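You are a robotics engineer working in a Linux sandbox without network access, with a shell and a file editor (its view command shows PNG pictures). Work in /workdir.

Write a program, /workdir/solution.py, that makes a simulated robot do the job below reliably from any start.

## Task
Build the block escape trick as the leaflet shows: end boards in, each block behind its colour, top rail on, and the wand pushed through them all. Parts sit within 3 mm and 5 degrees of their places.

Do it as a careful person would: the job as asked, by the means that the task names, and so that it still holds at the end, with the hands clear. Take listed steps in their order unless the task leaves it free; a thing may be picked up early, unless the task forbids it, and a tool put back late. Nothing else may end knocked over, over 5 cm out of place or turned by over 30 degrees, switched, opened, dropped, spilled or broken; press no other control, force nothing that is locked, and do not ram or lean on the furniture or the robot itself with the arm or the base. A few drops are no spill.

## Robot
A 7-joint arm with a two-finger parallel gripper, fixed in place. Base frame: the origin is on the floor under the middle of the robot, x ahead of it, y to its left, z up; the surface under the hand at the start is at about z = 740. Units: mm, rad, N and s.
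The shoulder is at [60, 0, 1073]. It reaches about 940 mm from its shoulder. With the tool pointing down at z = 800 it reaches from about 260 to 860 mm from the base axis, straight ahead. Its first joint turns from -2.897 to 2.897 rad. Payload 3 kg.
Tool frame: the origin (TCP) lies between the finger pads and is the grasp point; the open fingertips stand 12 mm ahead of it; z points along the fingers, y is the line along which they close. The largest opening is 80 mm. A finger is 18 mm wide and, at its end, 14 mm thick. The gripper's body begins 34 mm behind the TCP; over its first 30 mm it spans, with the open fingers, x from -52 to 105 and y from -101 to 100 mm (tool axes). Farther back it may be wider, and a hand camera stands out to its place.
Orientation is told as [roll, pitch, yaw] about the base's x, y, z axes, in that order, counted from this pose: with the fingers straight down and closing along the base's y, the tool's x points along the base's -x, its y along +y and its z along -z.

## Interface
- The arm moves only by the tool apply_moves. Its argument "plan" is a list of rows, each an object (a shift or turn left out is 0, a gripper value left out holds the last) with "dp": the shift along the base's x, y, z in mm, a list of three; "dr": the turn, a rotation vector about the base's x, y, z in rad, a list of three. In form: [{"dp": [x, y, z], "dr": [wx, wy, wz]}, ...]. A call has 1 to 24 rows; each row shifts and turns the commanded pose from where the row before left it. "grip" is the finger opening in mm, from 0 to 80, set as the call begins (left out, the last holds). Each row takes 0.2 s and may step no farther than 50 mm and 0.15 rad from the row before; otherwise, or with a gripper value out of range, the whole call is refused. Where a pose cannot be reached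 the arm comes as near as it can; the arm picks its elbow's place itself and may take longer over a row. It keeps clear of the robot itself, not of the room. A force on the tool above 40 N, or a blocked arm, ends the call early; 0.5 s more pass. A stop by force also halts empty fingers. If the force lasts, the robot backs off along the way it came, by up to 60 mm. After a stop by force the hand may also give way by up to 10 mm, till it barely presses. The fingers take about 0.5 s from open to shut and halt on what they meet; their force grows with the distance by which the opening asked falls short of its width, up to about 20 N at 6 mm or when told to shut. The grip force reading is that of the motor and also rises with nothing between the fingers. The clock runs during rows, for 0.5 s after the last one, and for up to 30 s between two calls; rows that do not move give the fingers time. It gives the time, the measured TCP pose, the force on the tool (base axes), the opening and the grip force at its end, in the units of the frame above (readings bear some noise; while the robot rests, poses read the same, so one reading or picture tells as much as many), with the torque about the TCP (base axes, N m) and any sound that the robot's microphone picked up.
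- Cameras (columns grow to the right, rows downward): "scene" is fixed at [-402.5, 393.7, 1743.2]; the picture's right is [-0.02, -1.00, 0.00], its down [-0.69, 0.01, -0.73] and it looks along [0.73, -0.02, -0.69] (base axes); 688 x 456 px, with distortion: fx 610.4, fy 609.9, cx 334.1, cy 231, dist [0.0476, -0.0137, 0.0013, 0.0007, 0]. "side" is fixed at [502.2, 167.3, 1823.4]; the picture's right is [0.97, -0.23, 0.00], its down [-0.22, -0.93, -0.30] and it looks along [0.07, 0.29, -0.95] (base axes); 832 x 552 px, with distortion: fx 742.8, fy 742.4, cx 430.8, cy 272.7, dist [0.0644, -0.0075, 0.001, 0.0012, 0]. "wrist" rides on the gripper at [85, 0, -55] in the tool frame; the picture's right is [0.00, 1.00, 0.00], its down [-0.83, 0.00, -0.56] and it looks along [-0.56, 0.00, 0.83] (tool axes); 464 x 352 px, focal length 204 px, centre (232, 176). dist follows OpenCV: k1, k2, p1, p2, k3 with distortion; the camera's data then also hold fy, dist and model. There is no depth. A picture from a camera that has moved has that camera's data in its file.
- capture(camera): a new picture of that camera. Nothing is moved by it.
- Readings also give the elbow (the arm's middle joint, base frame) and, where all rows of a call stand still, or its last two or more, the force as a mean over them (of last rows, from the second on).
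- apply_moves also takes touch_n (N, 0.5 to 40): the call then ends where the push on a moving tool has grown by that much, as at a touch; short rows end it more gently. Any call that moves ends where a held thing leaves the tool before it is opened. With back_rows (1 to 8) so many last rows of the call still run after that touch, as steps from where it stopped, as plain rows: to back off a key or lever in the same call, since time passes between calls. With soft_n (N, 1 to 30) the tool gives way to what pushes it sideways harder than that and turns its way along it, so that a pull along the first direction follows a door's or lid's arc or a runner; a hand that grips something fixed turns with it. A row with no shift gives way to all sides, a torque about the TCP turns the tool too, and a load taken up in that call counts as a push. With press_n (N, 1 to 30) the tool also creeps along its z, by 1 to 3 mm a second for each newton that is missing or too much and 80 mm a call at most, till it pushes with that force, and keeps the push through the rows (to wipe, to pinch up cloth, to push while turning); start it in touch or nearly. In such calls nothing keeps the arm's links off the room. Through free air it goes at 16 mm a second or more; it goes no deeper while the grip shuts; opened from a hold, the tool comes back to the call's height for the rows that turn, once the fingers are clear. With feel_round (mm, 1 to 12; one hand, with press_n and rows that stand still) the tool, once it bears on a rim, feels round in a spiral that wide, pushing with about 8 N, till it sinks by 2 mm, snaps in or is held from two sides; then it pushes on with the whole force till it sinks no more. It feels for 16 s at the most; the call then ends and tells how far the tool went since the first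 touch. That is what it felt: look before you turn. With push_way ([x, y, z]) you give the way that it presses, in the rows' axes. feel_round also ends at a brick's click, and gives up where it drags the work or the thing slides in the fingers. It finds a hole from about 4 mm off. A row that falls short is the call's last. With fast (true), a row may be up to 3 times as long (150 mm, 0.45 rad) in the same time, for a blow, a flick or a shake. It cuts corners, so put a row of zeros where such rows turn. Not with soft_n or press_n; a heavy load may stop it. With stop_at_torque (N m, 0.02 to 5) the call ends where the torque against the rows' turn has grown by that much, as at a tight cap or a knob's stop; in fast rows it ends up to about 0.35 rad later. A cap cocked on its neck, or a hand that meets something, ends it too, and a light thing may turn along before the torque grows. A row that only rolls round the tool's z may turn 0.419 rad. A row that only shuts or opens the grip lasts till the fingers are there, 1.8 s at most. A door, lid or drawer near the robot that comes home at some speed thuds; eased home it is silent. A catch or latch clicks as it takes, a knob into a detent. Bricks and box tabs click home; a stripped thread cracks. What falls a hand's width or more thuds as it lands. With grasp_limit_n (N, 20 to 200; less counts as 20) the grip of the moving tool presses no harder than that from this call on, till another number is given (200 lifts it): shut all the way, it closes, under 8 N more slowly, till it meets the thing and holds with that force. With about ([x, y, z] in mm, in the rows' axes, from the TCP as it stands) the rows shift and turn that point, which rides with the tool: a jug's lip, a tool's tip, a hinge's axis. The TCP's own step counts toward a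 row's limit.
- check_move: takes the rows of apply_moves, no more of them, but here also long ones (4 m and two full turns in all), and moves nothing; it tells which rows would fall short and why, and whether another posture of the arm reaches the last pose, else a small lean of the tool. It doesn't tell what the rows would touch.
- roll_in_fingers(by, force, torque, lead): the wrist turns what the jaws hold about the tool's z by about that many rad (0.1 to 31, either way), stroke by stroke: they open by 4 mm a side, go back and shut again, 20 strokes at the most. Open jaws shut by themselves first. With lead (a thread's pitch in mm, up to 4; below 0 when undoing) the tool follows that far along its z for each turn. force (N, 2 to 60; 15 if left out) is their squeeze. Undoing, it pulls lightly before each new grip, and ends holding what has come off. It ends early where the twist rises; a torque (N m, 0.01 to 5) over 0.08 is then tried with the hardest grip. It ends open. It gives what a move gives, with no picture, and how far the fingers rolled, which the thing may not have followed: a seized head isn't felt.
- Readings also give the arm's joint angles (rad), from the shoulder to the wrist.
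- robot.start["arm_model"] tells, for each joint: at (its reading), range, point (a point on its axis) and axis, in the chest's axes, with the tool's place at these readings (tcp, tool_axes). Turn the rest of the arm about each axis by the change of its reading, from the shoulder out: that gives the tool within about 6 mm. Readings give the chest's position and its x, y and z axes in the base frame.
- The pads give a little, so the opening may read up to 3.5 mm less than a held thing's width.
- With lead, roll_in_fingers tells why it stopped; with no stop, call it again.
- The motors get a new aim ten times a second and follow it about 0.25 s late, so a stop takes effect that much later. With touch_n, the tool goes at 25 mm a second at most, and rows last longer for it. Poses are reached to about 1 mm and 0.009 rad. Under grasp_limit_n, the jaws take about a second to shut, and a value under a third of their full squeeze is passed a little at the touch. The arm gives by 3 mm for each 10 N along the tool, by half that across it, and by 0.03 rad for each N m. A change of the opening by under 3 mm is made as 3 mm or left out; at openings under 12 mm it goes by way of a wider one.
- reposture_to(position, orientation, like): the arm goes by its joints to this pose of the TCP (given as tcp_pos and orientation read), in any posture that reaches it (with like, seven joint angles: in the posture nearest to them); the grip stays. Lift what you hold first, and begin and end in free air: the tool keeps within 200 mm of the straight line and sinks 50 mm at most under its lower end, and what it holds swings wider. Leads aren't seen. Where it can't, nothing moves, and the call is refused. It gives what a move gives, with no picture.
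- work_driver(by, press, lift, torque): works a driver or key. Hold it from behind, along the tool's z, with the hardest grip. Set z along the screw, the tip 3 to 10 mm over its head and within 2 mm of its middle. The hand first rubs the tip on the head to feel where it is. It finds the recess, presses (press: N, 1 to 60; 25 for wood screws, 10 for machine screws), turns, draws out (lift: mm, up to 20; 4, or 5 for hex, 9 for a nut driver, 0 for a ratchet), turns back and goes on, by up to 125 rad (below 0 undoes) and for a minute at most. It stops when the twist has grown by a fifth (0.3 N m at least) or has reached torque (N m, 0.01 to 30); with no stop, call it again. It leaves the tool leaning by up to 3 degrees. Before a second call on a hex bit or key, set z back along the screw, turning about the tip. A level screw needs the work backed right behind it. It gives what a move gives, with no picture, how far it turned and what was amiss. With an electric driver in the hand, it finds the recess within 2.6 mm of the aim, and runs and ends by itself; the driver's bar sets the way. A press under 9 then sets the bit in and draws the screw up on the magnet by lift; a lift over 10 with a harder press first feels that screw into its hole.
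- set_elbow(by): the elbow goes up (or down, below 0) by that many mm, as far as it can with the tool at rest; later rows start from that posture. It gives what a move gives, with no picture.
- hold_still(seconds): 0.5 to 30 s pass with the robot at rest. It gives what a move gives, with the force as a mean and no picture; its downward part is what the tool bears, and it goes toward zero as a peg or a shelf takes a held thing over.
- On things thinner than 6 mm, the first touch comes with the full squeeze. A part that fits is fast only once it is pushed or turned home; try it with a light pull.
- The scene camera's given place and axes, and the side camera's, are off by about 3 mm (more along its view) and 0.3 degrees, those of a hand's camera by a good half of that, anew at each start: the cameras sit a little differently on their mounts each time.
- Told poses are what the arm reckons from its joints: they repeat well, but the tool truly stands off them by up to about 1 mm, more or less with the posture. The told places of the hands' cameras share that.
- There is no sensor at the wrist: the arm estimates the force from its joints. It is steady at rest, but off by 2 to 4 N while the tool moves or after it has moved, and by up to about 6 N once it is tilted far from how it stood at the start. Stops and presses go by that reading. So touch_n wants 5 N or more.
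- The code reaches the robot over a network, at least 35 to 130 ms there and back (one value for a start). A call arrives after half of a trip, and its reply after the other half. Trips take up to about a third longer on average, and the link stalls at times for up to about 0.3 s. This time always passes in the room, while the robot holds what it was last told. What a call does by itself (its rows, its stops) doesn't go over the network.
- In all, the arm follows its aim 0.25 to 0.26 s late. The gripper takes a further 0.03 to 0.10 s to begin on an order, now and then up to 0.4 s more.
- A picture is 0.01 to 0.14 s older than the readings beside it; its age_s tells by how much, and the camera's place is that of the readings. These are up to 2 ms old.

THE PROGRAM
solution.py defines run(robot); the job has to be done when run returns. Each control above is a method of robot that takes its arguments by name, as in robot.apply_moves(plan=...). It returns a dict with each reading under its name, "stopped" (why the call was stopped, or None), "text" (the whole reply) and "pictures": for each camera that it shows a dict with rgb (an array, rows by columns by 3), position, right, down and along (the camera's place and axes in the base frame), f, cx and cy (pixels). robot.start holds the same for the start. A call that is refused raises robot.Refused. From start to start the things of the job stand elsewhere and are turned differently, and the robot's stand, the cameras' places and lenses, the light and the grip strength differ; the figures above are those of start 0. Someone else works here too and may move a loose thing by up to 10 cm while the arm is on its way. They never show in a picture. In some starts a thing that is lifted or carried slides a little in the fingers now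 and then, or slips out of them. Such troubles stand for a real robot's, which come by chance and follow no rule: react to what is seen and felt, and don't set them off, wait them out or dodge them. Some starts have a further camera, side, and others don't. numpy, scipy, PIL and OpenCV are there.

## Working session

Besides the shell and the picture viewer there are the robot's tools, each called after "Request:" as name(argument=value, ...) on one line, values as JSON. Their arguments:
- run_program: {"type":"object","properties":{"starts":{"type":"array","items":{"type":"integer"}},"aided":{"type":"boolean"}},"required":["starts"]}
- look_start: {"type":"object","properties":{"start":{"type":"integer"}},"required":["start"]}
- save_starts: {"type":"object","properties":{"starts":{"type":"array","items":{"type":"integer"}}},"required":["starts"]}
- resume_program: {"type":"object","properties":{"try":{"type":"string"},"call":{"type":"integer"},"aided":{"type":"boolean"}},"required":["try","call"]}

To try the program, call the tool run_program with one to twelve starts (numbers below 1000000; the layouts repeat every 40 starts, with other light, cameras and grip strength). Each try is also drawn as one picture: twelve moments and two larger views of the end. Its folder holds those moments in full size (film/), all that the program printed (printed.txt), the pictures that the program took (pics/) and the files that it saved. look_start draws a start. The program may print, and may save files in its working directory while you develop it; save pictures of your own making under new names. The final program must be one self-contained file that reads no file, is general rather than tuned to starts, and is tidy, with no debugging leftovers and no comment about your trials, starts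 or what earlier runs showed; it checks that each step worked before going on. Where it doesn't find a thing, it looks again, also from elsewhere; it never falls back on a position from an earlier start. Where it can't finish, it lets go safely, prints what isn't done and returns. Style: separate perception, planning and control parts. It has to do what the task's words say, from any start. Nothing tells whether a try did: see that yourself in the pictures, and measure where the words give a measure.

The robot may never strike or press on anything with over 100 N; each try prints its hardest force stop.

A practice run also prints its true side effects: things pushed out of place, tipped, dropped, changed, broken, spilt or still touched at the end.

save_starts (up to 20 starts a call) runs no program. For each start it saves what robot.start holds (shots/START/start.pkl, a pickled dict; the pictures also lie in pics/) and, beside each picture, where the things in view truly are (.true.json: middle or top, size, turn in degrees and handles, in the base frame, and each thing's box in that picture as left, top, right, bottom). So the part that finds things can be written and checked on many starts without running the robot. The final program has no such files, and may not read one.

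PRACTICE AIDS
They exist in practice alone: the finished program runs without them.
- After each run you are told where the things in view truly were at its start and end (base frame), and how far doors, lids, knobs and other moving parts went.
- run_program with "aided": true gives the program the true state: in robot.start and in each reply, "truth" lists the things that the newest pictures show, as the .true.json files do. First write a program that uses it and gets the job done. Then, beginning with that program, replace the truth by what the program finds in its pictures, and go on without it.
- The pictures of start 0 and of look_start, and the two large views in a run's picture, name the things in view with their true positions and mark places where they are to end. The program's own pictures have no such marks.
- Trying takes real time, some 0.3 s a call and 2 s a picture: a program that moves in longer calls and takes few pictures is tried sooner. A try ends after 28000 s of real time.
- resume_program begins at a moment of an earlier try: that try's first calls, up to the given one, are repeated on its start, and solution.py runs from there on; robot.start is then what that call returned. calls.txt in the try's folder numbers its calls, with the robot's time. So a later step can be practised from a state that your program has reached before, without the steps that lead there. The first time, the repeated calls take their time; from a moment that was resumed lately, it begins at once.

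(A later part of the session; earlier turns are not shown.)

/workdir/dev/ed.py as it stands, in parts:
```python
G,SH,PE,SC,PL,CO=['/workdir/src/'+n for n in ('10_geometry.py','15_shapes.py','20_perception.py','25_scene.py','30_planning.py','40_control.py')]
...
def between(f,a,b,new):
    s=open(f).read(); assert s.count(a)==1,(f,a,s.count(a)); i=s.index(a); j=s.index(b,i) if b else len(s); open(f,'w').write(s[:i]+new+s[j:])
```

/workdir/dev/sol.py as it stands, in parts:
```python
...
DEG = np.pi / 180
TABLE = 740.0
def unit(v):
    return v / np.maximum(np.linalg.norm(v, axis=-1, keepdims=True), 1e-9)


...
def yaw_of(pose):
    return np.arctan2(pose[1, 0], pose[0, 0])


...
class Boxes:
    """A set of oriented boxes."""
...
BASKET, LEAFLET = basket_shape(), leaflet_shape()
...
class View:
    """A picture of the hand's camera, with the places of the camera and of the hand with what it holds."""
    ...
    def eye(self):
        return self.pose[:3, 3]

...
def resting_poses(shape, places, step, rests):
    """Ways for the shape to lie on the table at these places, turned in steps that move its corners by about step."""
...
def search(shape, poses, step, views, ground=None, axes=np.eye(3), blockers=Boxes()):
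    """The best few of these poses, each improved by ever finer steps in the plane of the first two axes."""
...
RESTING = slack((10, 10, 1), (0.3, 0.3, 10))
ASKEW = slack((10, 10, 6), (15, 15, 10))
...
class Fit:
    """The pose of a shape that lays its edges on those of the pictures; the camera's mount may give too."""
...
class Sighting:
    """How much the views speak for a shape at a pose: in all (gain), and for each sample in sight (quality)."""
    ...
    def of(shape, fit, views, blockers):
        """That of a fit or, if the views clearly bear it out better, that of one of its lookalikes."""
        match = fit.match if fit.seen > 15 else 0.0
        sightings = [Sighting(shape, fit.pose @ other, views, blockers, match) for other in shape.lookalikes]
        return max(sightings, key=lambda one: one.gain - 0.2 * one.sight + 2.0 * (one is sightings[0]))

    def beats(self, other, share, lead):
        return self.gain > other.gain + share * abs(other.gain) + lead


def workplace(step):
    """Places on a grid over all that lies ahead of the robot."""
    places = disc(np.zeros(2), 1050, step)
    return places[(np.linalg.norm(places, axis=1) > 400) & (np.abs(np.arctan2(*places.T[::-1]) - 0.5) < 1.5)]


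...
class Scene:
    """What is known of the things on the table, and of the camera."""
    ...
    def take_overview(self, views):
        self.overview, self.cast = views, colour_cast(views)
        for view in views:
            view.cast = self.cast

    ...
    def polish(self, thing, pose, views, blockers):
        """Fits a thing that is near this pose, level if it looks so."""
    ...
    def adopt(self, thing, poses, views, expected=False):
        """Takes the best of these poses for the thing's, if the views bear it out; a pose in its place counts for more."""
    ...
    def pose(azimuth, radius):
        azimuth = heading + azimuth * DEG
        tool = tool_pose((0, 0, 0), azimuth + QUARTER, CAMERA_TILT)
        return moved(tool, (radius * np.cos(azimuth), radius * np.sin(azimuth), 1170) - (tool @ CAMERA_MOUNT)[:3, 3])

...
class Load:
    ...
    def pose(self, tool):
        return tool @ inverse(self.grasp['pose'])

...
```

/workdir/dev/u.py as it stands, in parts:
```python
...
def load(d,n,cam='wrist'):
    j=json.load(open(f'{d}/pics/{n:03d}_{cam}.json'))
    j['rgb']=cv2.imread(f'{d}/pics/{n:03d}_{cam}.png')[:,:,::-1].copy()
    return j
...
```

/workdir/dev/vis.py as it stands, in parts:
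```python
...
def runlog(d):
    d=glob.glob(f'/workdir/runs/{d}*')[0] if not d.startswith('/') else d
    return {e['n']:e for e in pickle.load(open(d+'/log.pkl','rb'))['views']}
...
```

```bash
cd /workdir && cat dev/hook.py dev/vis.py dev/ed.py dev/summ.py dev/t15.py dev/t19.py dev/pics.py; cat build.sh
```

```text
# ---- development hook: logs calls, views and estimates against the truth
import pickle, time, traceback, json
np.set_printoptions(precision=1, suppress=True, linewidth=200)
LOG = dict(views=[], events=[], calls=[])
STATE = dict(truth={}, clock=0.0, n=0, pic=0)
NAMES = {'plinth': 'weighted plinth', 'wand': 'black wand', 'basket': 'washing basket', 'leaflet': 'block escape leaflet'}
LINES = []


def say(*a):
    LINES.append(' '.join(map(str, (f"[{STATE['clock']:.0f}s c{STATE['n']} p{STATE['pic']}]", *a))))


class Proxy:
    def __init__(self, robot):
        self.robot = robot

    def __getattr__(self, name):
        target = getattr(self.robot, name)
        if name in ('start', 'Refused'):
            return target

        def call(**k):
            r = target(**k)
            STATE['n'] += 1
            STATE['clock'] = r.get('clock', STATE['clock'])
            if name == 'capture':
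                STATE['pic'] += 1
                STATE['raw'] = r['pictures']['wrist']
                STATE['truth'] = r.get('truth') or []
            else:
                STATE['reply'] = r
                LOG['calls'].append((STATE['n'], name, k, {q: v for q, v in r.items() if q not in ('pictures', 'truth')}))
                if (r['stopped'] and 'as was asked' not in str(r['stopped']) and 'it sank' not in str(r['stopped'])) or 'out of reach' in r['text']:
                    say('   STOP', r['stopped'], [l[:160] for l in r['text'].split('\n') if 'reach' in l], r['tcp_pos'], r['force'], r['finger_gap'], r['joint angles'])
                heard = [l for l in r['text'].split('\n') if 'sound' in l or 'thud' in l]
                if heard:
                    say('   SOUND', heard)
            return r
        return call


def off_truth(thing):
    ts = [t for t in STATE['truth'] or [] if t['name'] == NAMES.get(thing.name, thing.name)]
    if not ts or thing.pose is None:
        return ''
    t = min(ts, key=lambda t: np.linalg.norm(np.array(t['centre']) - thing.pose[:3, 3]))
    return f"err {thing.pose[:3, 3] - t['centre']} {wrap(yaw_of(thing.pose) - t.get('yaw', 0) * DEG, np.pi) / DEG:.1f}" + (f" tilt{t['tilt']}" if t.get('tilt', 0) > 2 else '')


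def rel(a, b):
    m, s = difference(np.eye(4), inverse(a) @ b)
    return f'{m} {s / DEG}'


def wrap_method(cls, name, after=None, before=None):
    inner = getattr(cls, name)

    def outer(self, *a, **k):
        ctx = before(self, *a, **k) if before else None
        try:
            r = inner(self, *a, **k)
        except Setback as e:
            if not getattr(e, 'told', False):
                say('SETBACK in', name, ':', e, STATE.get('feel') if name in ('insert', 'seize') else ''); e.told = True
            if name == 'insert':
                event('miss', self.load and self.load.thing, place=a[0].pose, goal=a[1], misses=a[0].misses - 1, at=STATE['felt'])
            raise
        if after:
            after(self, r, ctx, *a, **k)
        return r
    setattr(cls, name, outer)


def event(kind, thing, **k):
    LOG['events'].append(dict(kind=kind, pic=STATE['pic'], call=STATE['n'], name=thing and thing.name, pose=thing and thing.pose is not None and thing.pose.copy(), **k))


def qual(sc, t, views):
    if t.pose is None:
        return ''
    s = Sighting(t.shape, t.pose, views, sc.blockers(t))
    return 'q%.0f/%.2f' % (s.gain, s.quality)


def after_look(b, v, ctx, *a):
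    v.n = STATE['pic']
    LOG['views'].append(dict(n=v.n, call=STATE['n'], pic=STATE['raw'], tool=v.tool, gap=b.arm.gap, mount=b.scene.mount, cast=b.scene.cast, truth=STATE['truth'],
                             poses=[(t.name, None if t.pose is None else t.pose.copy(), t.seat is not None) for t in b.scene.furniture + b.scene.parts],
                             load=b.load and (b.load.thing.name, b.load.grasp['pose'].copy())))


def desc(T):
    p = polar(T); return 'r%.0f tw%.0f p%.0f ro%.0f' % (p[0], p[3] / DEG, p[4] / DEG, p[5] / DEG)


def after_feel(a, r, c, pose, step=5):
    if step<5 and not r: say('     touch', rel(pose, a.pose), STATE['reply']['force'])
    STATE['feel'] = f"felt {rel(pose, a.pose)} {STATE['reply']['force']} gap {a.gap}"; STATE['felt'] = a.pose


wrap_method(Builder, 'look', after_look)
wrap_method(Arm, 'feel', after_feel)
wrap_method(Scene, 'locate', lambda sc, r, c, t, views, *a, **k: say('locate', t.name, r, t.pose[:3, 3] if r else '', qual(sc, t, views) if r else '', off_truth(t) if r else ''))
wrap_method(Scene, 'calibrate', lambda sc, r, c, views: say('calibrate', r, rel(np.eye(4), sc.mount), off_truth(sc.plinth)))
wrap_method(Scene, 'track', lambda sc, r, c, t, v: (event('track', t), say('  track', t.name, r, rel(c, t.pose), qual(sc, t, v), off_truth(t), ('SEAT ' + rel(t.seat.pose, t.shape.nearest(t.pose, t.seat.pose))) if t.seat and t.shape is not WAND else 'OFFSET %.1f' % sc.wand_offset() if t.seat else '')), lambda sc, t, v: t.pose)
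wrap_method(Scene, 'track_held', lambda sc, r, c, t, v: (event('held', t), say('  held', t.name, r, rel(c, t.pose), qual(sc, t, [v]), off_truth(t))), lambda sc, t, v: t.pose)
wrap_method(Scene, 'track_plinth', lambda sc, r, c, v: (event('plinth', sc.plinth), say('  plinth', r, rel(c, sc.plinth.pose), 'q%.2f' % sc.sight_assembly(sc.assembly(), sc.plinth.pose, v).quality, off_truth(sc.plinth))), lambda sc, v: sc.plinth.pose)
wrap_method(Builder, 'seize', lambda b, r, c, t, g, gap: say('SEIZE', t.name, f"w{g['width']:.0f} gap{gap:.0f} at", g['pose'][:3, 3], desc(b.arm.pose), 'read', b.arm.gap, 'off', rel(g['pose'], b.load.grasp['pose'])))
wrap_method(Builder, 'insert', lambda b, r, c, place, goal: (event('in', b.load.thing, place=place.pose, goal=goal, misses=place.misses, at=b.arm.pose, spare=not place.anchor), say('INSERT', desc(goal), 'spare' if not place.anchor else 'mouth ' + STATE.get('mouth', ''), 'end', rel(place.pose, b.load.thing.shape.nearest(b.load.pose(b.arm.pose), place.pose)), STATE['reply']['stopped'] and 'touch', STATE['reply']['force'])))
wrap_method(Arm, 'settle', lambda a, r, c, goal, back, lever: STATE.update(mouth=f"{c[0]} -> {rel(goal, a.pose)} n{STATE['n'] - c[1]}"), lambda a, goal, back, lever: (rel(goal, a.pose), STATE['n']))
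wrap_method(Builder, 'hunt', None, lambda b, t: say('HUNT', t.name))
wrap_method(Builder, 'inspect', None, lambda b, t: say('INSPECT'))
wrap_method(Builder, 'push_wand', lambda b, r, c: say('PUSHED to %.1f' % b.scene.wand_offset(), STATE['feel']))
for _n in ('travel', 'move', 'approach', 'present', 'check', 'deliver', 'carry_on', 'calibrate'):
    wrap_method(Builder, _n)
_run = run


def run(robot):
    t0 = time.process_time()
    try:
        _run(Proxy(robot))
        verdict(robot)
    except BaseException:
        say('CRASH', traceback.format_exc())
        raise
    finally:
        say('cpu', round(time.process_time() - t0))
        pickle.dump(LOG, open('log.pkl', 'wb'))
        open('hook.txt', 'w').write('\n'.join(LINES) + '\n')
wrap_method(Arm, 'feel_round', lambda a, r, c, way: say('   EASE', (a.pose - c)[:3, 3], str(STATE['reply']['stopped'])[18:70]), lambda a, way: a.pose)


def verdict(robot):
    T = robot.capture(camera='scene').get('truth') or []
    T += [t for t in STATE['truth'] if not any(t['name'] == u['name'] and np.linalg.norm(np.subtract(t['centre'], u['centre'])) < 5 for u in T)]
    P = [t for t in T if t['name'] == 'weighted plinth']
    if not P:
        return
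    P = upright(*P[0]['centre'], P[0]['yaw'] * DEG)
    goal = {c + ' block': (x, 0, 26) for c, x in zip(['green', 'red', 'yellow', 'purple', 'orange', 'blue'], POCKET_X)}
    goal.update({'top rail': (0, 0, 52), 'black wand': (0, 0, 25), 'end board': (117.5, 0, 31)})
    out = []
    for t in T:
        if t['name'] in goal:
            p = carry(inverse(P), t['centre'])
            d = p - np.array(goal[t['name']]) * ((np.sign(p[0]), 1, 1) if 'board' in t['name'] else 1)
            a = abs(wrap(t['yaw'] * DEG - yaw_of(P), np.pi)) / DEG
            out.append((np.linalg.norm(d), a, t['name'], d))
    w = [o for o in out if 'wand' in o[2]]
    say('VERDICT n', len(out), 'worst %.1f %s' % max((o[0], o[2]) for o in out), 'yaw %.0f' % max(o[1] for o in out), 'wand', w and w[0][3])
import sys; sys.path.insert(0,'/workdir/dev')
import json, pickle, glob, re
from sol import *
def old(d,n,gap=80,mount=np.eye(4)):
    j=json.load(open(f'{d}/pics/{n:03d}_wrist.json')); j['rgb']=cv2.imread(f'{d}/pics/{n:03d}_wrist.png')[:,:,::-1].copy()
    cam=frame(j['right'],j['down'],j['along'],j['position']); tool=cam@inverse(CAMERA_MOUNT)
    return View(j,tool,gap,mount)
def tpose(t): return upright(*t['centre'],t['yaw']*DEG)
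def image(v,gain=1.3,k=4):
    im=np.clip(v.light**(1/2.2)*255*gain,0,255).astype(np.uint8)[:,:,::-1]
    return cv2.resize(im,None,fx=k,fy=k,interpolation=cv2.INTER_CUBIC)
def overlay(v,shape,pose,im=None,k=4,gain=1.3,col=(0,255,255),blockers=Boxes()):
    if im is None: im=image(v,gain,k)
    c=Contour(shape,pose,v,blockers,2)
    for p in c.pixels: cv2.circle(im,tuple(np.round(((p+0.5)*k-0.5)*16).astype(int).tolist()),16,col,-1,cv2.LINE_AA,4)
    return im,c
def crop(v,shape,pose,size=400,gain=1.3,blockers=Boxes(),text=''):
    px=v.project(shape.solids.at(pose).corners()); px=np.clip(px,0,v.size); lo,hi=px.min(0),px.max(0)
    m=(lo+hi)/2; h=max((hi-lo).max()/2*1.25,12); k=size/(2*h)
    M=np.array([[k,0,size/2-k*m[0]],[0,k,size/2-k*m[1]]])
    im=cv2.warpAffine(np.clip(v.light**(1/2.2)*255*gain,0,255).astype(np.uint8)[:,:,::-1].copy(),M,(size,size),flags=cv2.INTER_CUBIC)
    c=Contour(shape,pose,v,blockers,2)
    for p in c.pixels: cv2.circle(im,tuple(np.round((M@[*p,1])*16).astype(int).tolist()),20,(0,255,255),-1,cv2.LINE_AA,4)
    cv2.putText(im,text,(3,14),0,0.5,(255,255,255),1)
    return im
def sheet(ims,cols,out='/workdir/v/m.png'):
    ims=list(ims)
    while len(ims)%cols: ims.append(ims[0]*0)
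    cv2.imwrite(out,np.vstack([np.hstack(ims[r:r+cols]) for r in range(0,len(ims),cols)]))
np.set_printoptions(precision=2,suppress=True,linewidth=170)
def dataset(which=None):
    for f in sorted(glob.glob('/workdir/runs/008_*/log.pkl')):
        s=int(re.search(r'start(\d+)',f).group(1))
        if which and s not in which: continue
        d=pickle.load(open(f,'rb')); T={}
        for l in d['log']:
            for k,t in enumerate(l['truth']):
                n=t['name']
                if 'yaw' not in t: continue
                if n=='end board': n+=str(k%2)
                T[n]=tpose(t)
        yield s,[(l['tag'],View(l['pic'],l['tool'],l['gap'],np.eye(4))) for l in d['log'] if l['cam']=='wrist'],T
def truth(T,n):
    P=T[n].copy()
    if 'tray' in n or 'basket' in n or 'leaflet' in n: P[2,3]=TABLE
    if 'leaflet' in n: P=P@shift(y=-96.5)
    return P
SH={'weighted plinth':PLINTH,'block tray':BLOCK_TRAY,'wand tray':WAND_TRAY,'washing basket':BASKET,'block escape leaflet':LEAFLET,'end board0':BOARD,'end board1':BOARD,'top rail':RAIL,'black wand':WAND,**{c+' block':s for c,s in BLOCKS.items()}}
def solids(T,names):
    b=Boxes()
    for n in names: b=b+SH[n].solids.at(truth(T,n))
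    return b
def runlog(d):
    d=glob.glob(f'/workdir/runs/{d}*')[0] if not d.startswith('/') else d
    return {e['n']:e for e in pickle.load(open(d+'/log.pkl','rb'))['views']}
def lview(e): return View(e['pic'],e['tool'],e['gap'],e['mount'],e['cast'])
def lscene(e):
    sc=Scene(); sc.mount,sc.cast=e['mount'],e['cast']
    for t,(n,p,s) in zip(sc.furniture+sc.parts,e['poses']): t.pose=p
    if e['load']:
        c=[t for t in sc.parts if t.name==e['load'][0]]
        P=e['tool']@inverse(e['load'][1])
        t=c[0] if len(c)==1 else min(c,key=lambda t:[s for n,p,s in e['poses']][(sc.furniture+sc.parts).index(t)]*1e4+apart(t.pose,P)[0])
        t.pose=P; sc.held=t
    return sc
def lscene2(e):
    sc=lscene(e); sc.dot_colours=lambda:['green','red','yellow','purple','orange','blue']; assign_places(sc)
    for t,(n,p,s) in zip(sc.furniture+sc.parts,e['poses']):
        if s: t.seat=min(sc.vacant(t),key=lambda pl:apart(pl.pose,t.pose)[0])
    return sc
def terr(e,name,P):
    ts=[t for t in e['truth'] if t['name']==name]
    if not ts: return np.full(4,np.nan)
    t=min(ts,key=lambda t:np.linalg.norm(P[:3,3]-t['centre'])); return np.array([*(P[:3,3]-t['centre']),wrap(yaw_of(P)-t['yaw']*DEG,np.pi)/DEG])
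G,SH,PE,SC,PL,CO=['/workdir/src/'+n for n in ('10_geometry.py','15_shapes.py','20_perception.py','25_scene.py','30_planning.py','40_control.py')]
def sub(f,a,b):
    s=open(f).read(); assert s.count(a)==1,(f,a,s.count(a)); open(f,'w').write(s.replace(a,b))
def between(f,a,b,new):
    s=open(f).read(); assert s.count(a)==1,(f,a,s.count(a)); i=s.index(a); j=s.index(b,i) if b else len(s); open(f,'w').write(s[:i]+new+s[j:])
import sys,glob,re
for d in sorted(glob.glob(f'/workdir/runs/{sys.argv[1]}*')):
    try: L=open(d+'/hook.txt').read().split('\n')
    except Exception: print(d,'no log'); continue
    print('==',d.split('/')[-1],L[-2], open(d+'/printed.txt').read().strip()[-200:])
    for i,l in enumerate(L):
        if re.search(r'SETBACK|STOP|CRASH|False|spare|SOUND|Error|VERDICT|EASE|HUNT',l): print('  ',re.sub(r' +',' ',l)[:int(sys.argv[2]) if len(sys.argv)>2 else 170])
from vis import *
import time,resource
# replay of the start of a run: survey, find parts
for d in sorted(glob.glob('/workdir/runs/01[12]_*/log.pkl')):
    run=d.split('/')[-2]; L=runlog(run); e=L[11]; ref=lscene(e); sc=Scene(); t0=time.time()
    ov=[View(L[n]['pic'],L[n]['tool'],L[n]['gap'],e['mount'],e['cast']) for n in (1,2,3,4)]; sc.take_overview(ov); out=''
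    for t,r in zip(sc.furniture,ref.furniture):
        ok=sc.locate(t,ov)
        if ok: s=sc.polish(t,t.pose,ov,sc.blockers(t)); out+=' %s q%.2f m%.2f d%.0f'%(t.name[:7],s.quality,s.match,apart(t.pose,r.pose)[0])
        else: out+=' %s NONE'%t.name
    for t,r in zip(sc.parts[-2:],ref.parts[-2:]):
        ok=sc.locate(t,ov,sc.wand_tray.pose[:3,3],60)
        if ok: s=sc.polish(t,t.pose,ov,sc.blockers(t)); out+=' %s q%.2f m%.2f d%.0f'%(t.name[:7],s.quality,s.match,apart(t.pose,r.pose)[0])
        else: out+=' %s NONE'%t.name
    vs=[lview(L[n]) for n in (9,10)]; qs=[]
    for t,r in zip(sc.parts[:6],ref.parts[:6]):
        ok=sc.locate(t,vs,sc.block_tray.pose[:3,3])
        if ok: s=sc.polish(t,t.pose,vs,sc.blockers(t)); qs.append((s.quality,s.match,apart(t.pose,r.pose)[0]))
        else: out+=' %s NONE'%t.name
    print(run,out,'blocks',np.min(qs,0)[:2],np.max(qs,0)[2].round(1),'%.0fs %dMB'%(time.time()-t0,resource.getrusage(0).ru_maxrss/1024),flush=True)
from plantest import *
Lg=runlog('014_start14'); e=Lg[66]; sc=lscene(e); _,pl,_=make(14); pl.scene=sc
w=sc.wand; print(inverse(sc.plinth.pose)@w.pose); print(inverse(sc.plinth.pose)@sc.rail.pose)
g,c,gap=pl.good_grasps(w,w.pose,PUSHING_GRASPS,e['tool']); way=-sc.wand_offset()*sc.plinth.pose[:3,0]; ob=pl.obstacles(w)
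print(len(g))
for k in range(len(g)):
    t=moved(w.pose@g['pose'][k],way); t0=w.pose@g['pose'][k]
    print(g['pose'][k,:3,3].round(),desc(t),c[k].round(1),fingers(12,9).clearance(t,ob),HAND_BODY.clearance(t,ob),pl.reach.margin(np.array([t,t@shift(z=-70)])))
from vis import *
L=runlog(sys.argv[1]); k=float(sys.argv[2]); cols=int(sys.argv[3]); ims=[]
for n in sys.argv[4:]:
    o=n.endswith('o'); n=int(n.rstrip('o')); e=L[n]; v=lview(e); im=image(v,1.0,k)
    if o:
        sc=lscene(e)
        for t in sc.furniture+sc.parts:
            if t.pose is not None and carry(inverse(v.pose),t.pose[:3,3])[2]>20: overlay(v,t.shape,t.pose,im,k,blockers=sc.blockers(t))
    cv2.putText(im,str(n),(4,18),0,0.6,(255,255,255),2); ims.append(im)
sheet(ims,cols)
#!/bin/bash
cd /workdir
python3 - "$@" <<'P'
import sys, glob
parts=[open(f).read().strip('\n') for f in sorted(glob.glob('src/*.py'))]
open('dev/sol.py','w').write('\n\n\n'.join(parts)+'\n')
parts+=[open(f).read().strip('\n') for f in sys.argv[1:]]
open('solution.py','w').write('\n\n\n'.join(parts)+'\n')
P
python3 -m py_compile solution.py
```

```bash
cd /workdir && cat dev/plantest.py dev/top.py; ls shots | tr '\n' ' '; ls runs/015_start106 runs/015_start106/pics | head -30
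```

```text
from vis import *
import time
L=pickle.load(open('/workdir/dev/layouts.pkl','rb'))
def make(s):
    T,st=L[s]; sc=Scene()
    m={'weighted plinth':sc.plinth,'block tray':sc.block_tray,'wand tray':sc.wand_tray,'washing basket':sc.basket,'block escape leaflet':sc.leaflet,'end board0':sc.boards[0],'end board1':sc.boards[1],'top rail':sc.rail,'black wand':sc.wand,**{c+' block':t for c,t in sc.blocks.items()}}
    for n,t in m.items():
        if n in T: t.pose=T[n].copy()
    home=tool_pose(st['tcp_pos'],*st['orientation'][::-1])
    chest=frame(*st['chest axes'],st['chest position'])
    sc.leaflet.pose[2,3]=TABLE
    sc.bare_table=lambda places,radius: np.ones(len(places),bool)
    return sc,Planner(sc,Reach(st['arm_model'],chest,home)),home
def desc(T):
    p=polar(T); return 'r%.0f tw%.0f p%.0f ro%.0f'%(p[0],p[3]/DEG,p[4]/DEG,p[5]/DEG)
ORDER=['green','red','yellow','purple','orange','blue']
def sim(s,setup=None):
    sc,pl,hand=make(s); out=[]
    sc.dot_colours=lambda:ORDER
    steps=assign_places(sc)
    if setup: setup(sc)
    def move(t,hand,direct=True):
        t0=time.process_time()
        g=pl.grasp(t,hand,direct)
        if g is None: return None
        grasp,gap=g; tool=t.pose@grasp['pose']
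        p1=pl.path(hand,tool@shift(z=-STANDOFF),gap,None)
        load=Load(t,grasp)
        pp=pl.place(load,t.places) if direct else None; spare=pp is None
        if spare: pp=pl.place(load,[pl.spare_place(t,grasp[None],0)[0]])
        place,goal=pp
        p2=pl.path(moved(tool,45*Z),moved(goal,place.back*place.hover),grasp['width'],load)
        t.pose=place.pose; t.seat=None if spare else place
        out.append(f"  {t.name:13s} {'SPARE' if spare else ''} w{grasp['width']:.0f} gap{gap:.0f} at{grasp['pose'][:3,3].round()} pick {desc(tool)} place {desc(goal)} {place.local[0,3]:.0f} paths {None if p1 is None else len(p1)} {None if p2 is None else len(p2)} t={time.process_time()-t0:.1f}")
        return goal@shift(z=-STANDOFF)
    for step in steps:
        step=[t for t in step if t.seat is None]
        while step:
            t=step[0] if len(step)==1 else next((t for t in step if pl.grasp(t,hand,indirect=False)),step[0])
            step.remove(t)
            for k in range(4):
                h=move(t,hand)
                if h is None:
                    o=pl.hindrance(t,hand)
                    if o is None: out.append(f'  {t.name}: NO GRASP'); t.seat=t.places[0]; t.pose=t.seat.pose; break
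                    out.append('  HINDRANCE '+o.name); h=move(o,hand,False)
                hand=h
                if t.seat: break
            else: out.append('  LOOP '+t.name)
    t=sc.wand; t.pose=moved(t.pose,-2*Z)
    for k in range(5):
        r=pl.stroke(t,hand)
        if r is None: out.append('  wand NO STROKE'); break
        grasp,gap,sh=r; tool=t.pose@grasp['pose']; p1=pl.path(hand,tool@shift(z=-STANDOFF),gap,None)
        t.pose=moved(t.pose,sh); hand=moved(tool,sh)@shift(z=-STANDOFF); o=(inverse(sc.plinth.pose)@t.pose)[0,3]
        out.append(f"     wand stroke gap{gap:.0f} at{grasp['pose'][:3,3].round()} {desc(tool)} to {o:.0f} path {None if p1 is None else len(p1)}")
        if abs(o)<0.5: break
    return out
if __name__=='__main__':
    for s in map(int,sys.argv[1:]):
        print(s); print('\n'.join(sim(s)),flush=True)
from plantest import *
COL={'yellow':(0,220,255),'red':(0,0,255),'green':(0,200,0),'blue':(255,80,0),'orange':(0,130,255),'purple':(200,0,160)}
def top(sc,title,k=0.5,extra=None):
    W=int(1250*k); im=np.full((W,W,3),255,np.uint8)
    def px(p): return np.stack([(1000-p[...,1])*k,(1100-p[...,0])*k],-1)
    for r in (800,): cv2.circle(im,tuple(px(np.array([60,0.])).astype(int).tolist()),int(r*k),(200,200,200),1)
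    def draw(b,col):
        for c in b.corners().reshape(-1,8,3): cv2.polylines(im,[cv2.convexHull(np.round(px(c)*16).astype(np.int32))],True,col,1,cv2.LINE_AA,4)
    draw(Boxes(ROOM.poses[1:],ROOM.halves[1:]),(0,0,0))
    for t in sc.furniture+sc.parts:
        if t.pose is not None: draw(t.shape.solids.at(t.pose),COL.get(t.name.split()[0],(60,60,60)))
    for t in sc.blocks.values(): cv2.line(im,*[tuple(np.round(q).astype(int).tolist()) for q in px(carry(t.pose,[(-16,0,0),(16,0,0)]))],(0,0,0),1,cv2.LINE_AA)
    cv2.line(im,*[tuple(np.round(q).astype(int).tolist()) for q in px(carry(sc.plinth.pose,[(-430,0,0),(430,0,0)]))],(255,160,160),1,cv2.LINE_AA)
    if extra is not None: draw(extra,(0,0,255))
    cv2.putText(im,title,(5,20),0,0.7,(0,0,0),1)
    return im
if __name__=='__main__':
    sheet([top(make(int(s))[0],s) for s in sys.argv[1:]],3)
0 1 10 11 12 13 14 15 16 17 18 19 2 20 21 22 23 24 25 26 27 28 29 3 30 31 32 33 34 35 36 37 38 39 4 5 6 7 8 9 runs/015_start106:
calls.txt
film
film.png
hook.txt
log.pkl
pics
printed.txt
solution.py

runs/015_start106/pics:
000_scene.json
000_scene.png
000_side.json
000_side.png
000_wrist.json
000_wrist.png
003_wrist.json
003_wrist.png
006_wrist.json
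006_wrist.png
008_wrist.json
008_wrist.png
011_wrist.json
011_wrist.png
014_wrist.json
014_wrist.png
016_wrist.json
016_wrist.png
018_wrist.json
```

```bash
cd /workdir/dev && grep -h "leaflet" ../runs/015_*/hook.txt | cut -c1-150; python3 pics.py 015_start106 0.8 4 1 2 3 4 5 6 7 8 9 10 11 12
```

```text
[12s c9 p4] locate leaflet False   
[32s c17 p8] locate leaflet False   
[46s c25 p12] locate leaflet False   
[12s c9 p4] locate leaflet True [797.8 128.6 741.4] q63/0.63 
[12s c9 p4] locate leaflet True [800.7  32.  741.2] q65/0.67 
[12s c9 p4] locate leaflet True [799.5 -19.5 741.2] q69/0.65 
[13s c9 p4] locate leaflet True [714.9 570.2 741.5] q25/0.45 
[12s c9 p4] locate leaflet False   
[32s c17 p8] locate leaflet True [804.3 110.2 742. ] q113/0.66 
[13s c9 p4] locate leaflet True [525.7 683.5 741.6] q50/0.64 
[13s c9 p4] locate leaflet False   
[33s c17 p8] locate leaflet False   
[47s c25 p12] locate leaflet False   
```

View /workdir/v/m.png

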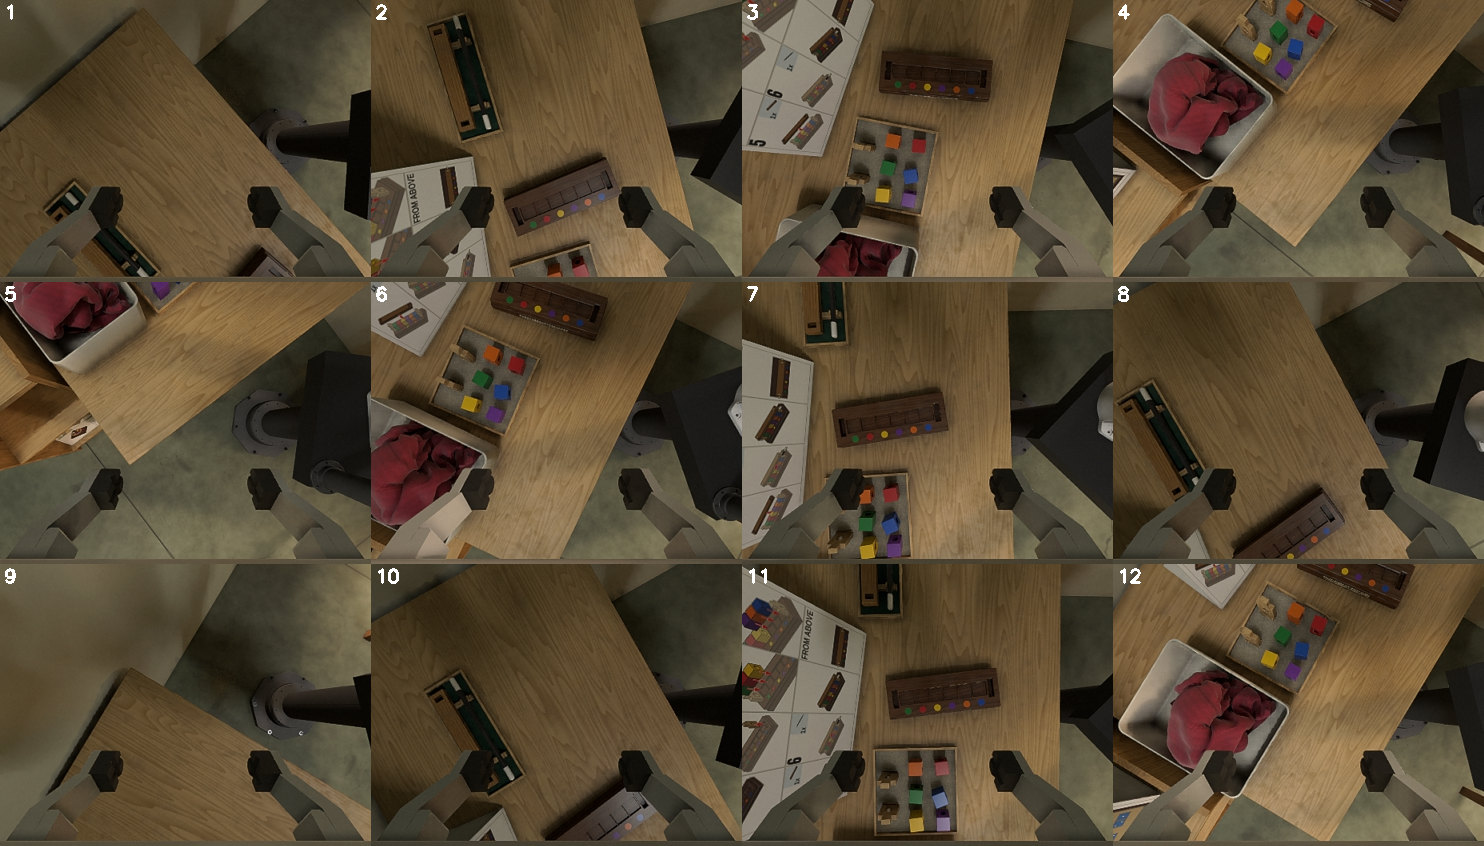

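```bash
cd /workdir && ./build.sh dev/hook.py && cd dev && cat > t21.py <<'E'
from vis import *
import time
LY=pickle.load(open('/workdir/dev/layouts.pkl','rb'))
for run in sys.argv[1:]:
    L=runlog(run); s=int(run.split('start')[1])%40; T=LY[s][0]['block escape leaflet'].copy(); T[2,3]=TABLE
    sc=Scene(); ov=[View(L[n]['pic'],L[n]['tool'],L[n]['gap'],np.eye(4)) for n in (1,2,3,4)]; sc.take_overview(ov)
    print(run,'true',T[:3,3],yaw_of(T)/DEG,[t for t in L[3]['truth'] if 'leaf' in t['name']])
    shape=LEAFLET; places=workplace(shape.step); poses=resting_poses(shape,places,1.4*shape.step,shape.rests)
    poses=poses[(unit(poses[:,:2,3])*poses[:,:2,1]).sum(1)>0.5]
    print(len(poses))
    for p in list(search(shape,poses,shape.step,ov)[:4])+[T]:
        s0=Sighting(shape,p,ov,Boxes()); s=sc.polish(sc.leaflet,p,ov,Boxes()); print('  ',p[:3,3],round(yaw_of(p)/DEG),'g%.0f q%.2f -> g%.0f q%.2f m%.2f'%(s0.gain,s0.quality,s.gain,s.quality,s.match),s.pose[:3,3])
E
python3 t21.py 015_start106 015_start91 015_start81 015_start117
```

```text
015_start106 true [596.64 635.75 740.  ] -50.85544161844594 [{'name': 'block escape leaflet', 'centre': [668.0, 701.0, 873.0], 'size': [420.0, 193.0, 265.0], 'yaw': -51.0, 'tilt': 0, 'foot_top_z': [740.0, 1005.0]}]
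12090
   [592.92 637.66 741.36] -50 g47 q0.61 -> g13 q0.20 m0.68 [597.18 644.3  741.55]
   [596.64 635.75 740.  ] -51 g34 q0.54 -> g14 q0.22 m0.68 [597.82 644.91 740.28]
015_start91 true [537.66 736.95 740.  ] -46.11238730460583 []
12090
   [537.   734.4  741.36] -46 g43 q0.67 -> g26 q0.42 m0.55 [539.36 739.51 742.17]
   [124.2  355.58 741.36] -45 g30 q0.29 -> g27 q0.27 m0.50 [128.01 354.92 741.12]
   [ 21.99 457.61 741.36] -45 g23 q0.19 -> g26 q0.22 m0.47 [ 22.5  459.9  741.05]
   [537.66 736.95 740.  ] -46 g42 q0.65 -> g23 q0.38 m0.53 [542.21 741.19 739.58]
015_start81 true [802.45 107.35 740.  ] -88.1369188958414 [{'name': 'block escape leaflet', 'centre': [898.0, 113.0, 873.0], 'size': [420.0, 193.0, 265.0], 'yaw': -89.0, 'tilt': 0, 'foot_top_z': [740.0, 1005.0]}]
12090
   [803.12 110.   741.36] -89 g66 q0.68 -> g33 q0.35 m0.81 [808.03 110.31 741.59]
   [798.28 113.46 741.36] -91 g50 q0.50 -> g33 q0.35 m0.81 [808.02 110.32 741.6 ]
   [799.98  98.79 741.36] -83 g31 q0.33 -> g33 q0.35 m0.82 [807.99 110.17 741.61]
   [802.45 107.35 740.  ] -88 g60 q0.61 -> g33 q0.34 m0.80 [808.55 110.26 740.37]
015_start117 true [802.04 -19.41 740.  ] -89.20383331344883 [{'name': 'block escape leaflet', 'centre': [895.0, -20.0, 873.0], 'size': [420.0, 193.0, 265.0], 'yaw': -90.0, 'tilt': 0, 'foot_top_z': [740.0, 1005.0]}]
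12090
   [798.39 -19.86 741.36] -90 g70 q0.67 -> g69 q0.65 m0.74 [799.51 -19.46 741.18]
   [789.86 -15.   741.36] -93 g48 q0.45 -> g41 q0.39 m0.44 [794.13 -14.23 741.53]
   [ 798.4  -132.34  741.36] -90 g32 q0.38 -> g13 q0.15 m0.43 [ 803.53 -131.97  741.42]
   [802.04 -19.41 740.  ] -89 g48 q0.46 -> g69 q0.65 m0.74 [800.04 -19.41 739.92]
```

```bash
cd /workdir/dev && python3 - <<'E'
from ed import *
between(SC,'        """Fits a thing that is near this pose, level if it looks so."""','    def adopt(','''        """Fits a thing that is near this pose. A part may be askew; print on other things may mislead the fit."""
        shape = thing.shape
        level = Sighting.of(shape, Fit(shape, pose, views, RESTING, blockers, blur=2.5), views, blockers)
        if thing in self.parts:
            other = Sighting.of(shape, Fit(shape, level.pose, views, ASKEW, blockers, blur=4), views, blockers)
        else:
            other = Sighting(shape, pose, views, blockers, level.match)
        return other if other.beats(level, 0.12, 3) else level

''')
E
cd .. && ./build.sh dev/hook.py; sed -n 1,75p runs/015_start89/hook.txt | cut -c1-230 | sed 's/  */ /g' | tail -56
```

```text
[78s c31 p12] plinth True [-0.3 0. 0.3] [0. 0. 0.] q0.55 err [ 24.8 -26.5 0.3] 0.6
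[82s c34 p12] touch [ -3. 0.6 -14.5] [-0.1 0.1 -0.1] [0.5, 3.0, 1.7]
[83s c35 p12] touch [ -2.7 -0.1 -14.3] [ 0. -0. -0.] [-0.1, 1.8, 1.7]
[84s c36 p12] touch [ -2.5 0.1 -14.3] [ 0. -0. -0.] [-0.1, 2.7, 0.7]
[102s c37 p12] EASE [-1.8 1.1 -0.2] 
[103s c38 p12] SETBACK in insert : the end board did not go in felt [ -2.5 0.1 -14.3] [ 0. -0. -0.] [-0.1, 2.7, 0.7] gap 11.8
[104s c40 p13] held end board True [0.1 0.3 0.2] [-0.1 0.1 -0. ] q12/0.26 err [ 0.2 -1. -0.6] -0.4
[104s c40 p13] plinth True [ 0.2 0.2 -0.2] [ 0. -0. 0.] q0.55 err [ 25.1 -26.5 0.1] 0.6
[110s c45 p13] touch [ -2.5 1.3 -12.3] [-0.4 0.2 -1.2] [0.8, 4.0, 3.1]
[111s c46 p13] touch [ -2.5 -0.1 -14.4] [-0.1 -0.3 0. ] [0.3, 3.3, 1.0]
[112s c47 p13] touch [ -2.8 -0. -14.4] [-0. 0. -0.] [1.1, 2.7, 1.7]
[130s c48 p13] EASE [-2. 1.7 0. ] 
[131s c49 p13] SETBACK in insert : the end board did not go in felt [ -2.8 -0. -14.4] [-0. 0. -0.] [1.1, 2.7, 1.7] gap 11.8
[132s c51 p14] held end board True [0.1 0.2 0. ] [-0. 0.1 -0. ] q12/0.26 err [ 0.4 -1.1 -0.7] 0.4
[132s c51 p14] plinth True [-0.2 -0.1 0. ] [ 0. -0. 0.] q0.56 err [ 24.9 -26.4 0.1] 0.7
[136s c54 p14] touch [ -2.6 0.3 -12. ] [ 0. 0.2 -0.8] [-0.3, 2.3, 3.6]
[137s c55 p14] touch [ -2.7 -0.2 -14.5] [-0. 0. -0.] [-0.9, 2.5, 3.6]
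[138s c56 p14] touch [ -2.7 -0.1 -14.5] [-0. 0. -0.] [2.4, 1.1, 4.6]
[155s c57 p14] EASE [-2.3 0.7 -0.1] 
[157s c58 p14] SETBACK in insert : the end board did not go in felt [ -2.7 -0.1 -14.5] [-0. 0. -0.] [2.4, 1.1, 4.6] gap 11.8
[158s c60 p15] held end board True [ 0.3 -0.1 -0.2] [ 0.5 0.2 -0. ] q10/0.23 err [ 0.4 -0.6 -0.1] -0.1
[158s c60 p15] plinth True [-0.1 -0.1 -0.1] [0. 0. 0.] q0.54 err [ 24.7 -26.5 -0. ] 0.7
[158s c60 p15] HUNT plinth
[164s c64 p17] locate plinth True [444.1 410.1 755. ] q375/0.61 err [ 0.1 -0.9 0. ] 0.6
[171s c67 p18] held end board True [ 0.3 -0. 0.5] [ 0.1 -0. -0. ] q9/0.21 err [ 1. -0.1 0.5] 0.4
[171s c67 p18] plinth True [-0.4 0.7 0.1] [-0. 0. -0.1] q0.65 err [ 0.3 -0.1 0.2] 0.5
[175s c70 p18] touch [ -2.4 0.1 -12.6] [-0.2 0.1 0.1] [0.3, 2.4, 2.0]
[176s c71 p18] touch [ -2.8 -0. -14.8] [-0. 0. 0.] [-0.1, 2.4, 3.4]
[178s c72 p18] touch [ -2.6 0.1 -14.7] [-0.1 0.1 0.1] [-1.5, 1.2, 2.4]
[182s c73 p18] EASE [ -1.4 0.3 -11.9] it sank and bears again, or is held from two sides; 
[182s c73 p18] INSERT r581 tw165 p-11 ro0 mouth [0.4 0.1 2.3] [-0.2 0.1 0.1] -> [0.4 0.1 2.3] [-0.2 0.1 0.1] n0 end [ 0.3 -0.3 0.5] [ 0.5 -0.3 -0.2] touch [-1.8, 2.3, 0.8]
[185s c76 p19] plinth True [ 0. -0.3 0. ] [0. 0. 0.1] q0.61 err [ 0.1 -0.3 0.2] -0.4
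[185s c76 p19] track end board True [-0.1 -0.2 0. ] [ 0. 0. -1.6] q18/0.27 err [-0.2 0.8 0.2] -1.0 SEAT [-0.1 -0.2 0. ] [ 0. 0. -1.6]
[187s c78 p20] track end board True [-0. 0.1 0.2] [-0.1 -0.2 0.2] q34/0.43 err [ 0. -0. 0.3] -0.2 
[192s c81 p20] SEIZE end board w12 gap26 at [0. 0. 9.] r787 tw157 p0 ro-0 read 11.8 off [0.1 0. 0.1] [0. 0.2 0. ]
[199s c85 p21] held end board True [-0.1 0. 0.2] [-0.3 -0.2 0. ] q13/0.26 err [ 0.5 -0.4 0.2] -0.4
[199s c85 p21] plinth True [ 0.1 -0.7 -0.7] [-0. -0. -0.] q0.56 err [-0.4 -0.9 -0.6] -0.4
[204s c88 p21] touch [ 0.1 0.3 -3.6] [ 0.2 -0.1 0. ] [2.5, 2.2, 1.8]
[204s c88 p21] INSERT r567 tw189 p-0 ro0 mouth [ 0.4 -0.1 -0.2] [ 0.2 -0.1 -0.1] -> [ 0.4 -0.1 -0.2] [ 0.2 -0.1 -0.1] n0 end [0.2 0.1 1. ] [-0.1 0.2 -0. ] touch [2.5, 2.2, 1.8]
[207s c91 p22] plinth True [0.1 0.2 0.2] [-0. 0. -0.] q0.46 err [-0.2 -0.9 -0.4] -0.4
[207s c91 p22] track end board True [ 0.1 -0.3 0.4] [ 0. -0. -0.6] q21/0.31 err [-0.2 -0.3 0.1] -1.0 SEAT [ 0.1 -0.3 0.4] [ 0. -0. -0.6]
[212s c93 p23] track yellow block True [-0. 0.1 0.1] [ 0. 0. -0.3] q43/0.41 err [-0.1 0.2 -0.5] 0.0 
[217s c96 p23] SEIZE yellow block w32 gap46 at [ 0. -0. -6.] r777 tw64 p0 ro0 read 31.8 off [-1. 0. -0.1] [0. 0. 0.]
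[223s c100 p24] held yellow block True [-0.2 -0.1 -0.6] [0.5 0.2 0.1] q50/0.60 err [-0. -0.2 -0.4] 0.4
[223s c100 p24] plinth True [-0. 0.2 0.4] [ 0. -0. 0.] q0.52 err [-0. -0.7 0.1] -0.4
[229s c103 p24] touch [-0.4 0.1 -2.4] [-0. 0.3 0.2] [1.1, 1.8, 3.3]
[229s c103 p24] INSERT r569 tw-9 p-0 ro-0 mouth [-0.1 0.5 0.1] [-0. 0.3 0.2] -> [-0.1 0.5 0.1] [-0. 0.3 0.2] n0 end [-0.2 0.3 -0. ] [-0.3 0. -0.2] touch [1.1, 1.8, 3.3]
[231s c106 p25] plinth True [ 0.4 0.1 -0.1] [ 0. -0. 0.] q0.50 err [ 0.3 -0.9 0. ] -0.4
[231s c106 p25] track yellow block True [-0.3 0.3 0.1] [ 0. 0. -0.3] q59/0.62 err [ 0.1 -0.4 0. ] 0.3 SEAT [-0.3 0.3 0.1] [ 0. 0. -0.3]
[236s c108 p26] track green block True [ 0.1 -0.1 0. ] [0. 0.2 0.2] q43/0.35 err [ 0.2 -0.4 -0.3] -0.0 
[240s c111 p26] SEIZE green block w32 gap46 at [-0. 0. 6.] r744 tw57 p-0 ro-0 read 31.6 off [-0.6 0. -0.1] [ 0. -0.3 0. ]
[247s c115 p27] held green block True [-0.7 0.3 0.4] [0. 0.1 0. ] q32/0.32 err [-0. 0.2 -0.6] -0.2
[247s c115 p27] plinth True [-0.6 -0.2 -0.2] [ 0. -0. 0.] q0.29 err [-0.2 -0.5 -0.2] -0.4
[254s c120 p27] INSERT r564 tw96 p-0 ro-0 mouth [-0.7 0.1 0.3] [-0.3 -0.2 -0.2] -> [ 0.2 -0.1 0.8] [ 0.1 -0.1 -0.2] n2 end [-0.2 0.3 0. ] [ 0.1 -0.1 0.2] None [0.3, 1.4, 6.7]
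[257s c123 p28] plinth True [-0.2 0.1 -0.2] [ 0. -0. 0.] q0.31 err [-0.2 -0.3 -0.4] -0.3
[257s c123 p28] track green block True [ 0.3 -0.2 -0.3] [-0. -0. 1.4] q12/0.25 err [-0.1 -0.7 -0.6] 1.1 SEAT [ 0.3 -0.2 -0.3] [-0. -0. 1.4]
```

```bash
cd /workdir; sed -n 1,19p runs/015_start89/hook.txt | cut -c1-200 | sed 's/  */ /g'; cd dev; python3 pics.py 015_start89 0.8 4 1 2 3 4 5o 6o 7o 8o 12o 16o 17o 18o
```

```text
[13s c9 p4] locate plinth True [471. 384.5 753.6] q320/0.40 err [ 27. -26.5 -1.4] 0.5
[13s c9 p4] locate block tray True [222.8 729.5 738.5] q139/0.44 
[13s c9 p4] locate wand tray True [686.2 410.7 739.7] q115/0.42 
[13s c9 p4] locate basket True [ 53.8 944. 739.6] q28/0.55 
[13s c9 p4] locate leaflet True [525.7 683.5 741.6] q50/0.64 
[43s c18 p8] calibrate True [ 0.6 1.6 -0.3] [-0. 0.2 -0.2] err [ 25. -26.8 0. ] 0.6
[43s c18 p8] locate top rail True [700.6 429. 762.2] q137/0.54 err [1.6 2. 0.2] -1.8
[43s c18 p8] locate wand True [663.1 391.2 761.7] q154/0.41 err [-0.9 0.2 -0.3] -0.2
[52s c22 p10] locate yellow block True [169. 769.1 761.6] q134/0.59 err [-0. 0.1 -0.4] -0.3
[52s c22 p10] locate red block True [228.5 634.8 761.6] q107/0.50 err [ 0.5 -0.2 -0.4] 0.4
[52s c22 p10] locate green block True [219.3 726.5 761.7] q114/0.51 err [ 0.3 -0.5 -0.3] -0.2
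[52s c22 p10] locate blue block True [178.2 677.7 761.4] q66/0.34 err [ 0.2 -0.3 -0.6] -0.8
[52s c22 p10] locate orange block True [266.5 666. 761.6] q125/0.53 err [ 0.5 -0. -0.4] 0.0
[52s c22 p10] locate purple block True [127.8 720.3 761.4] q88/0.43 err [ 0.8 0.3 -0.6] -1.0
[52s c22 p10] locate end board True [231.8 803.9 774.1] q66/0.33 err [-0.2 -0.1 0.1] 0.3
[52s c22 p10] locate end board True [293. 752. 774.] q61/0.27 err [0. 0. 0.] -0.4
[67s c24 p11] track end board True [-0. 0. 0.] [-0.1 -0.1 -0.5] q29/0.37 err [-0.2 -0.2 0.1] -0.2 
[72s c27 p11] SEIZE end board w12 gap26 at [0. 0.3 9. ] r822 tw-28 p-10 ro-0 read 11.8 off [-0.4 0. -0.7] [ 0. -0.1 0. ]
[78s c31 p12] held end board True [-0.6 0.1 0.3] [ 0.5 -0.3 0.1] q12/0.26 err [-0.2 -0.7 -0.2] -0.2
```

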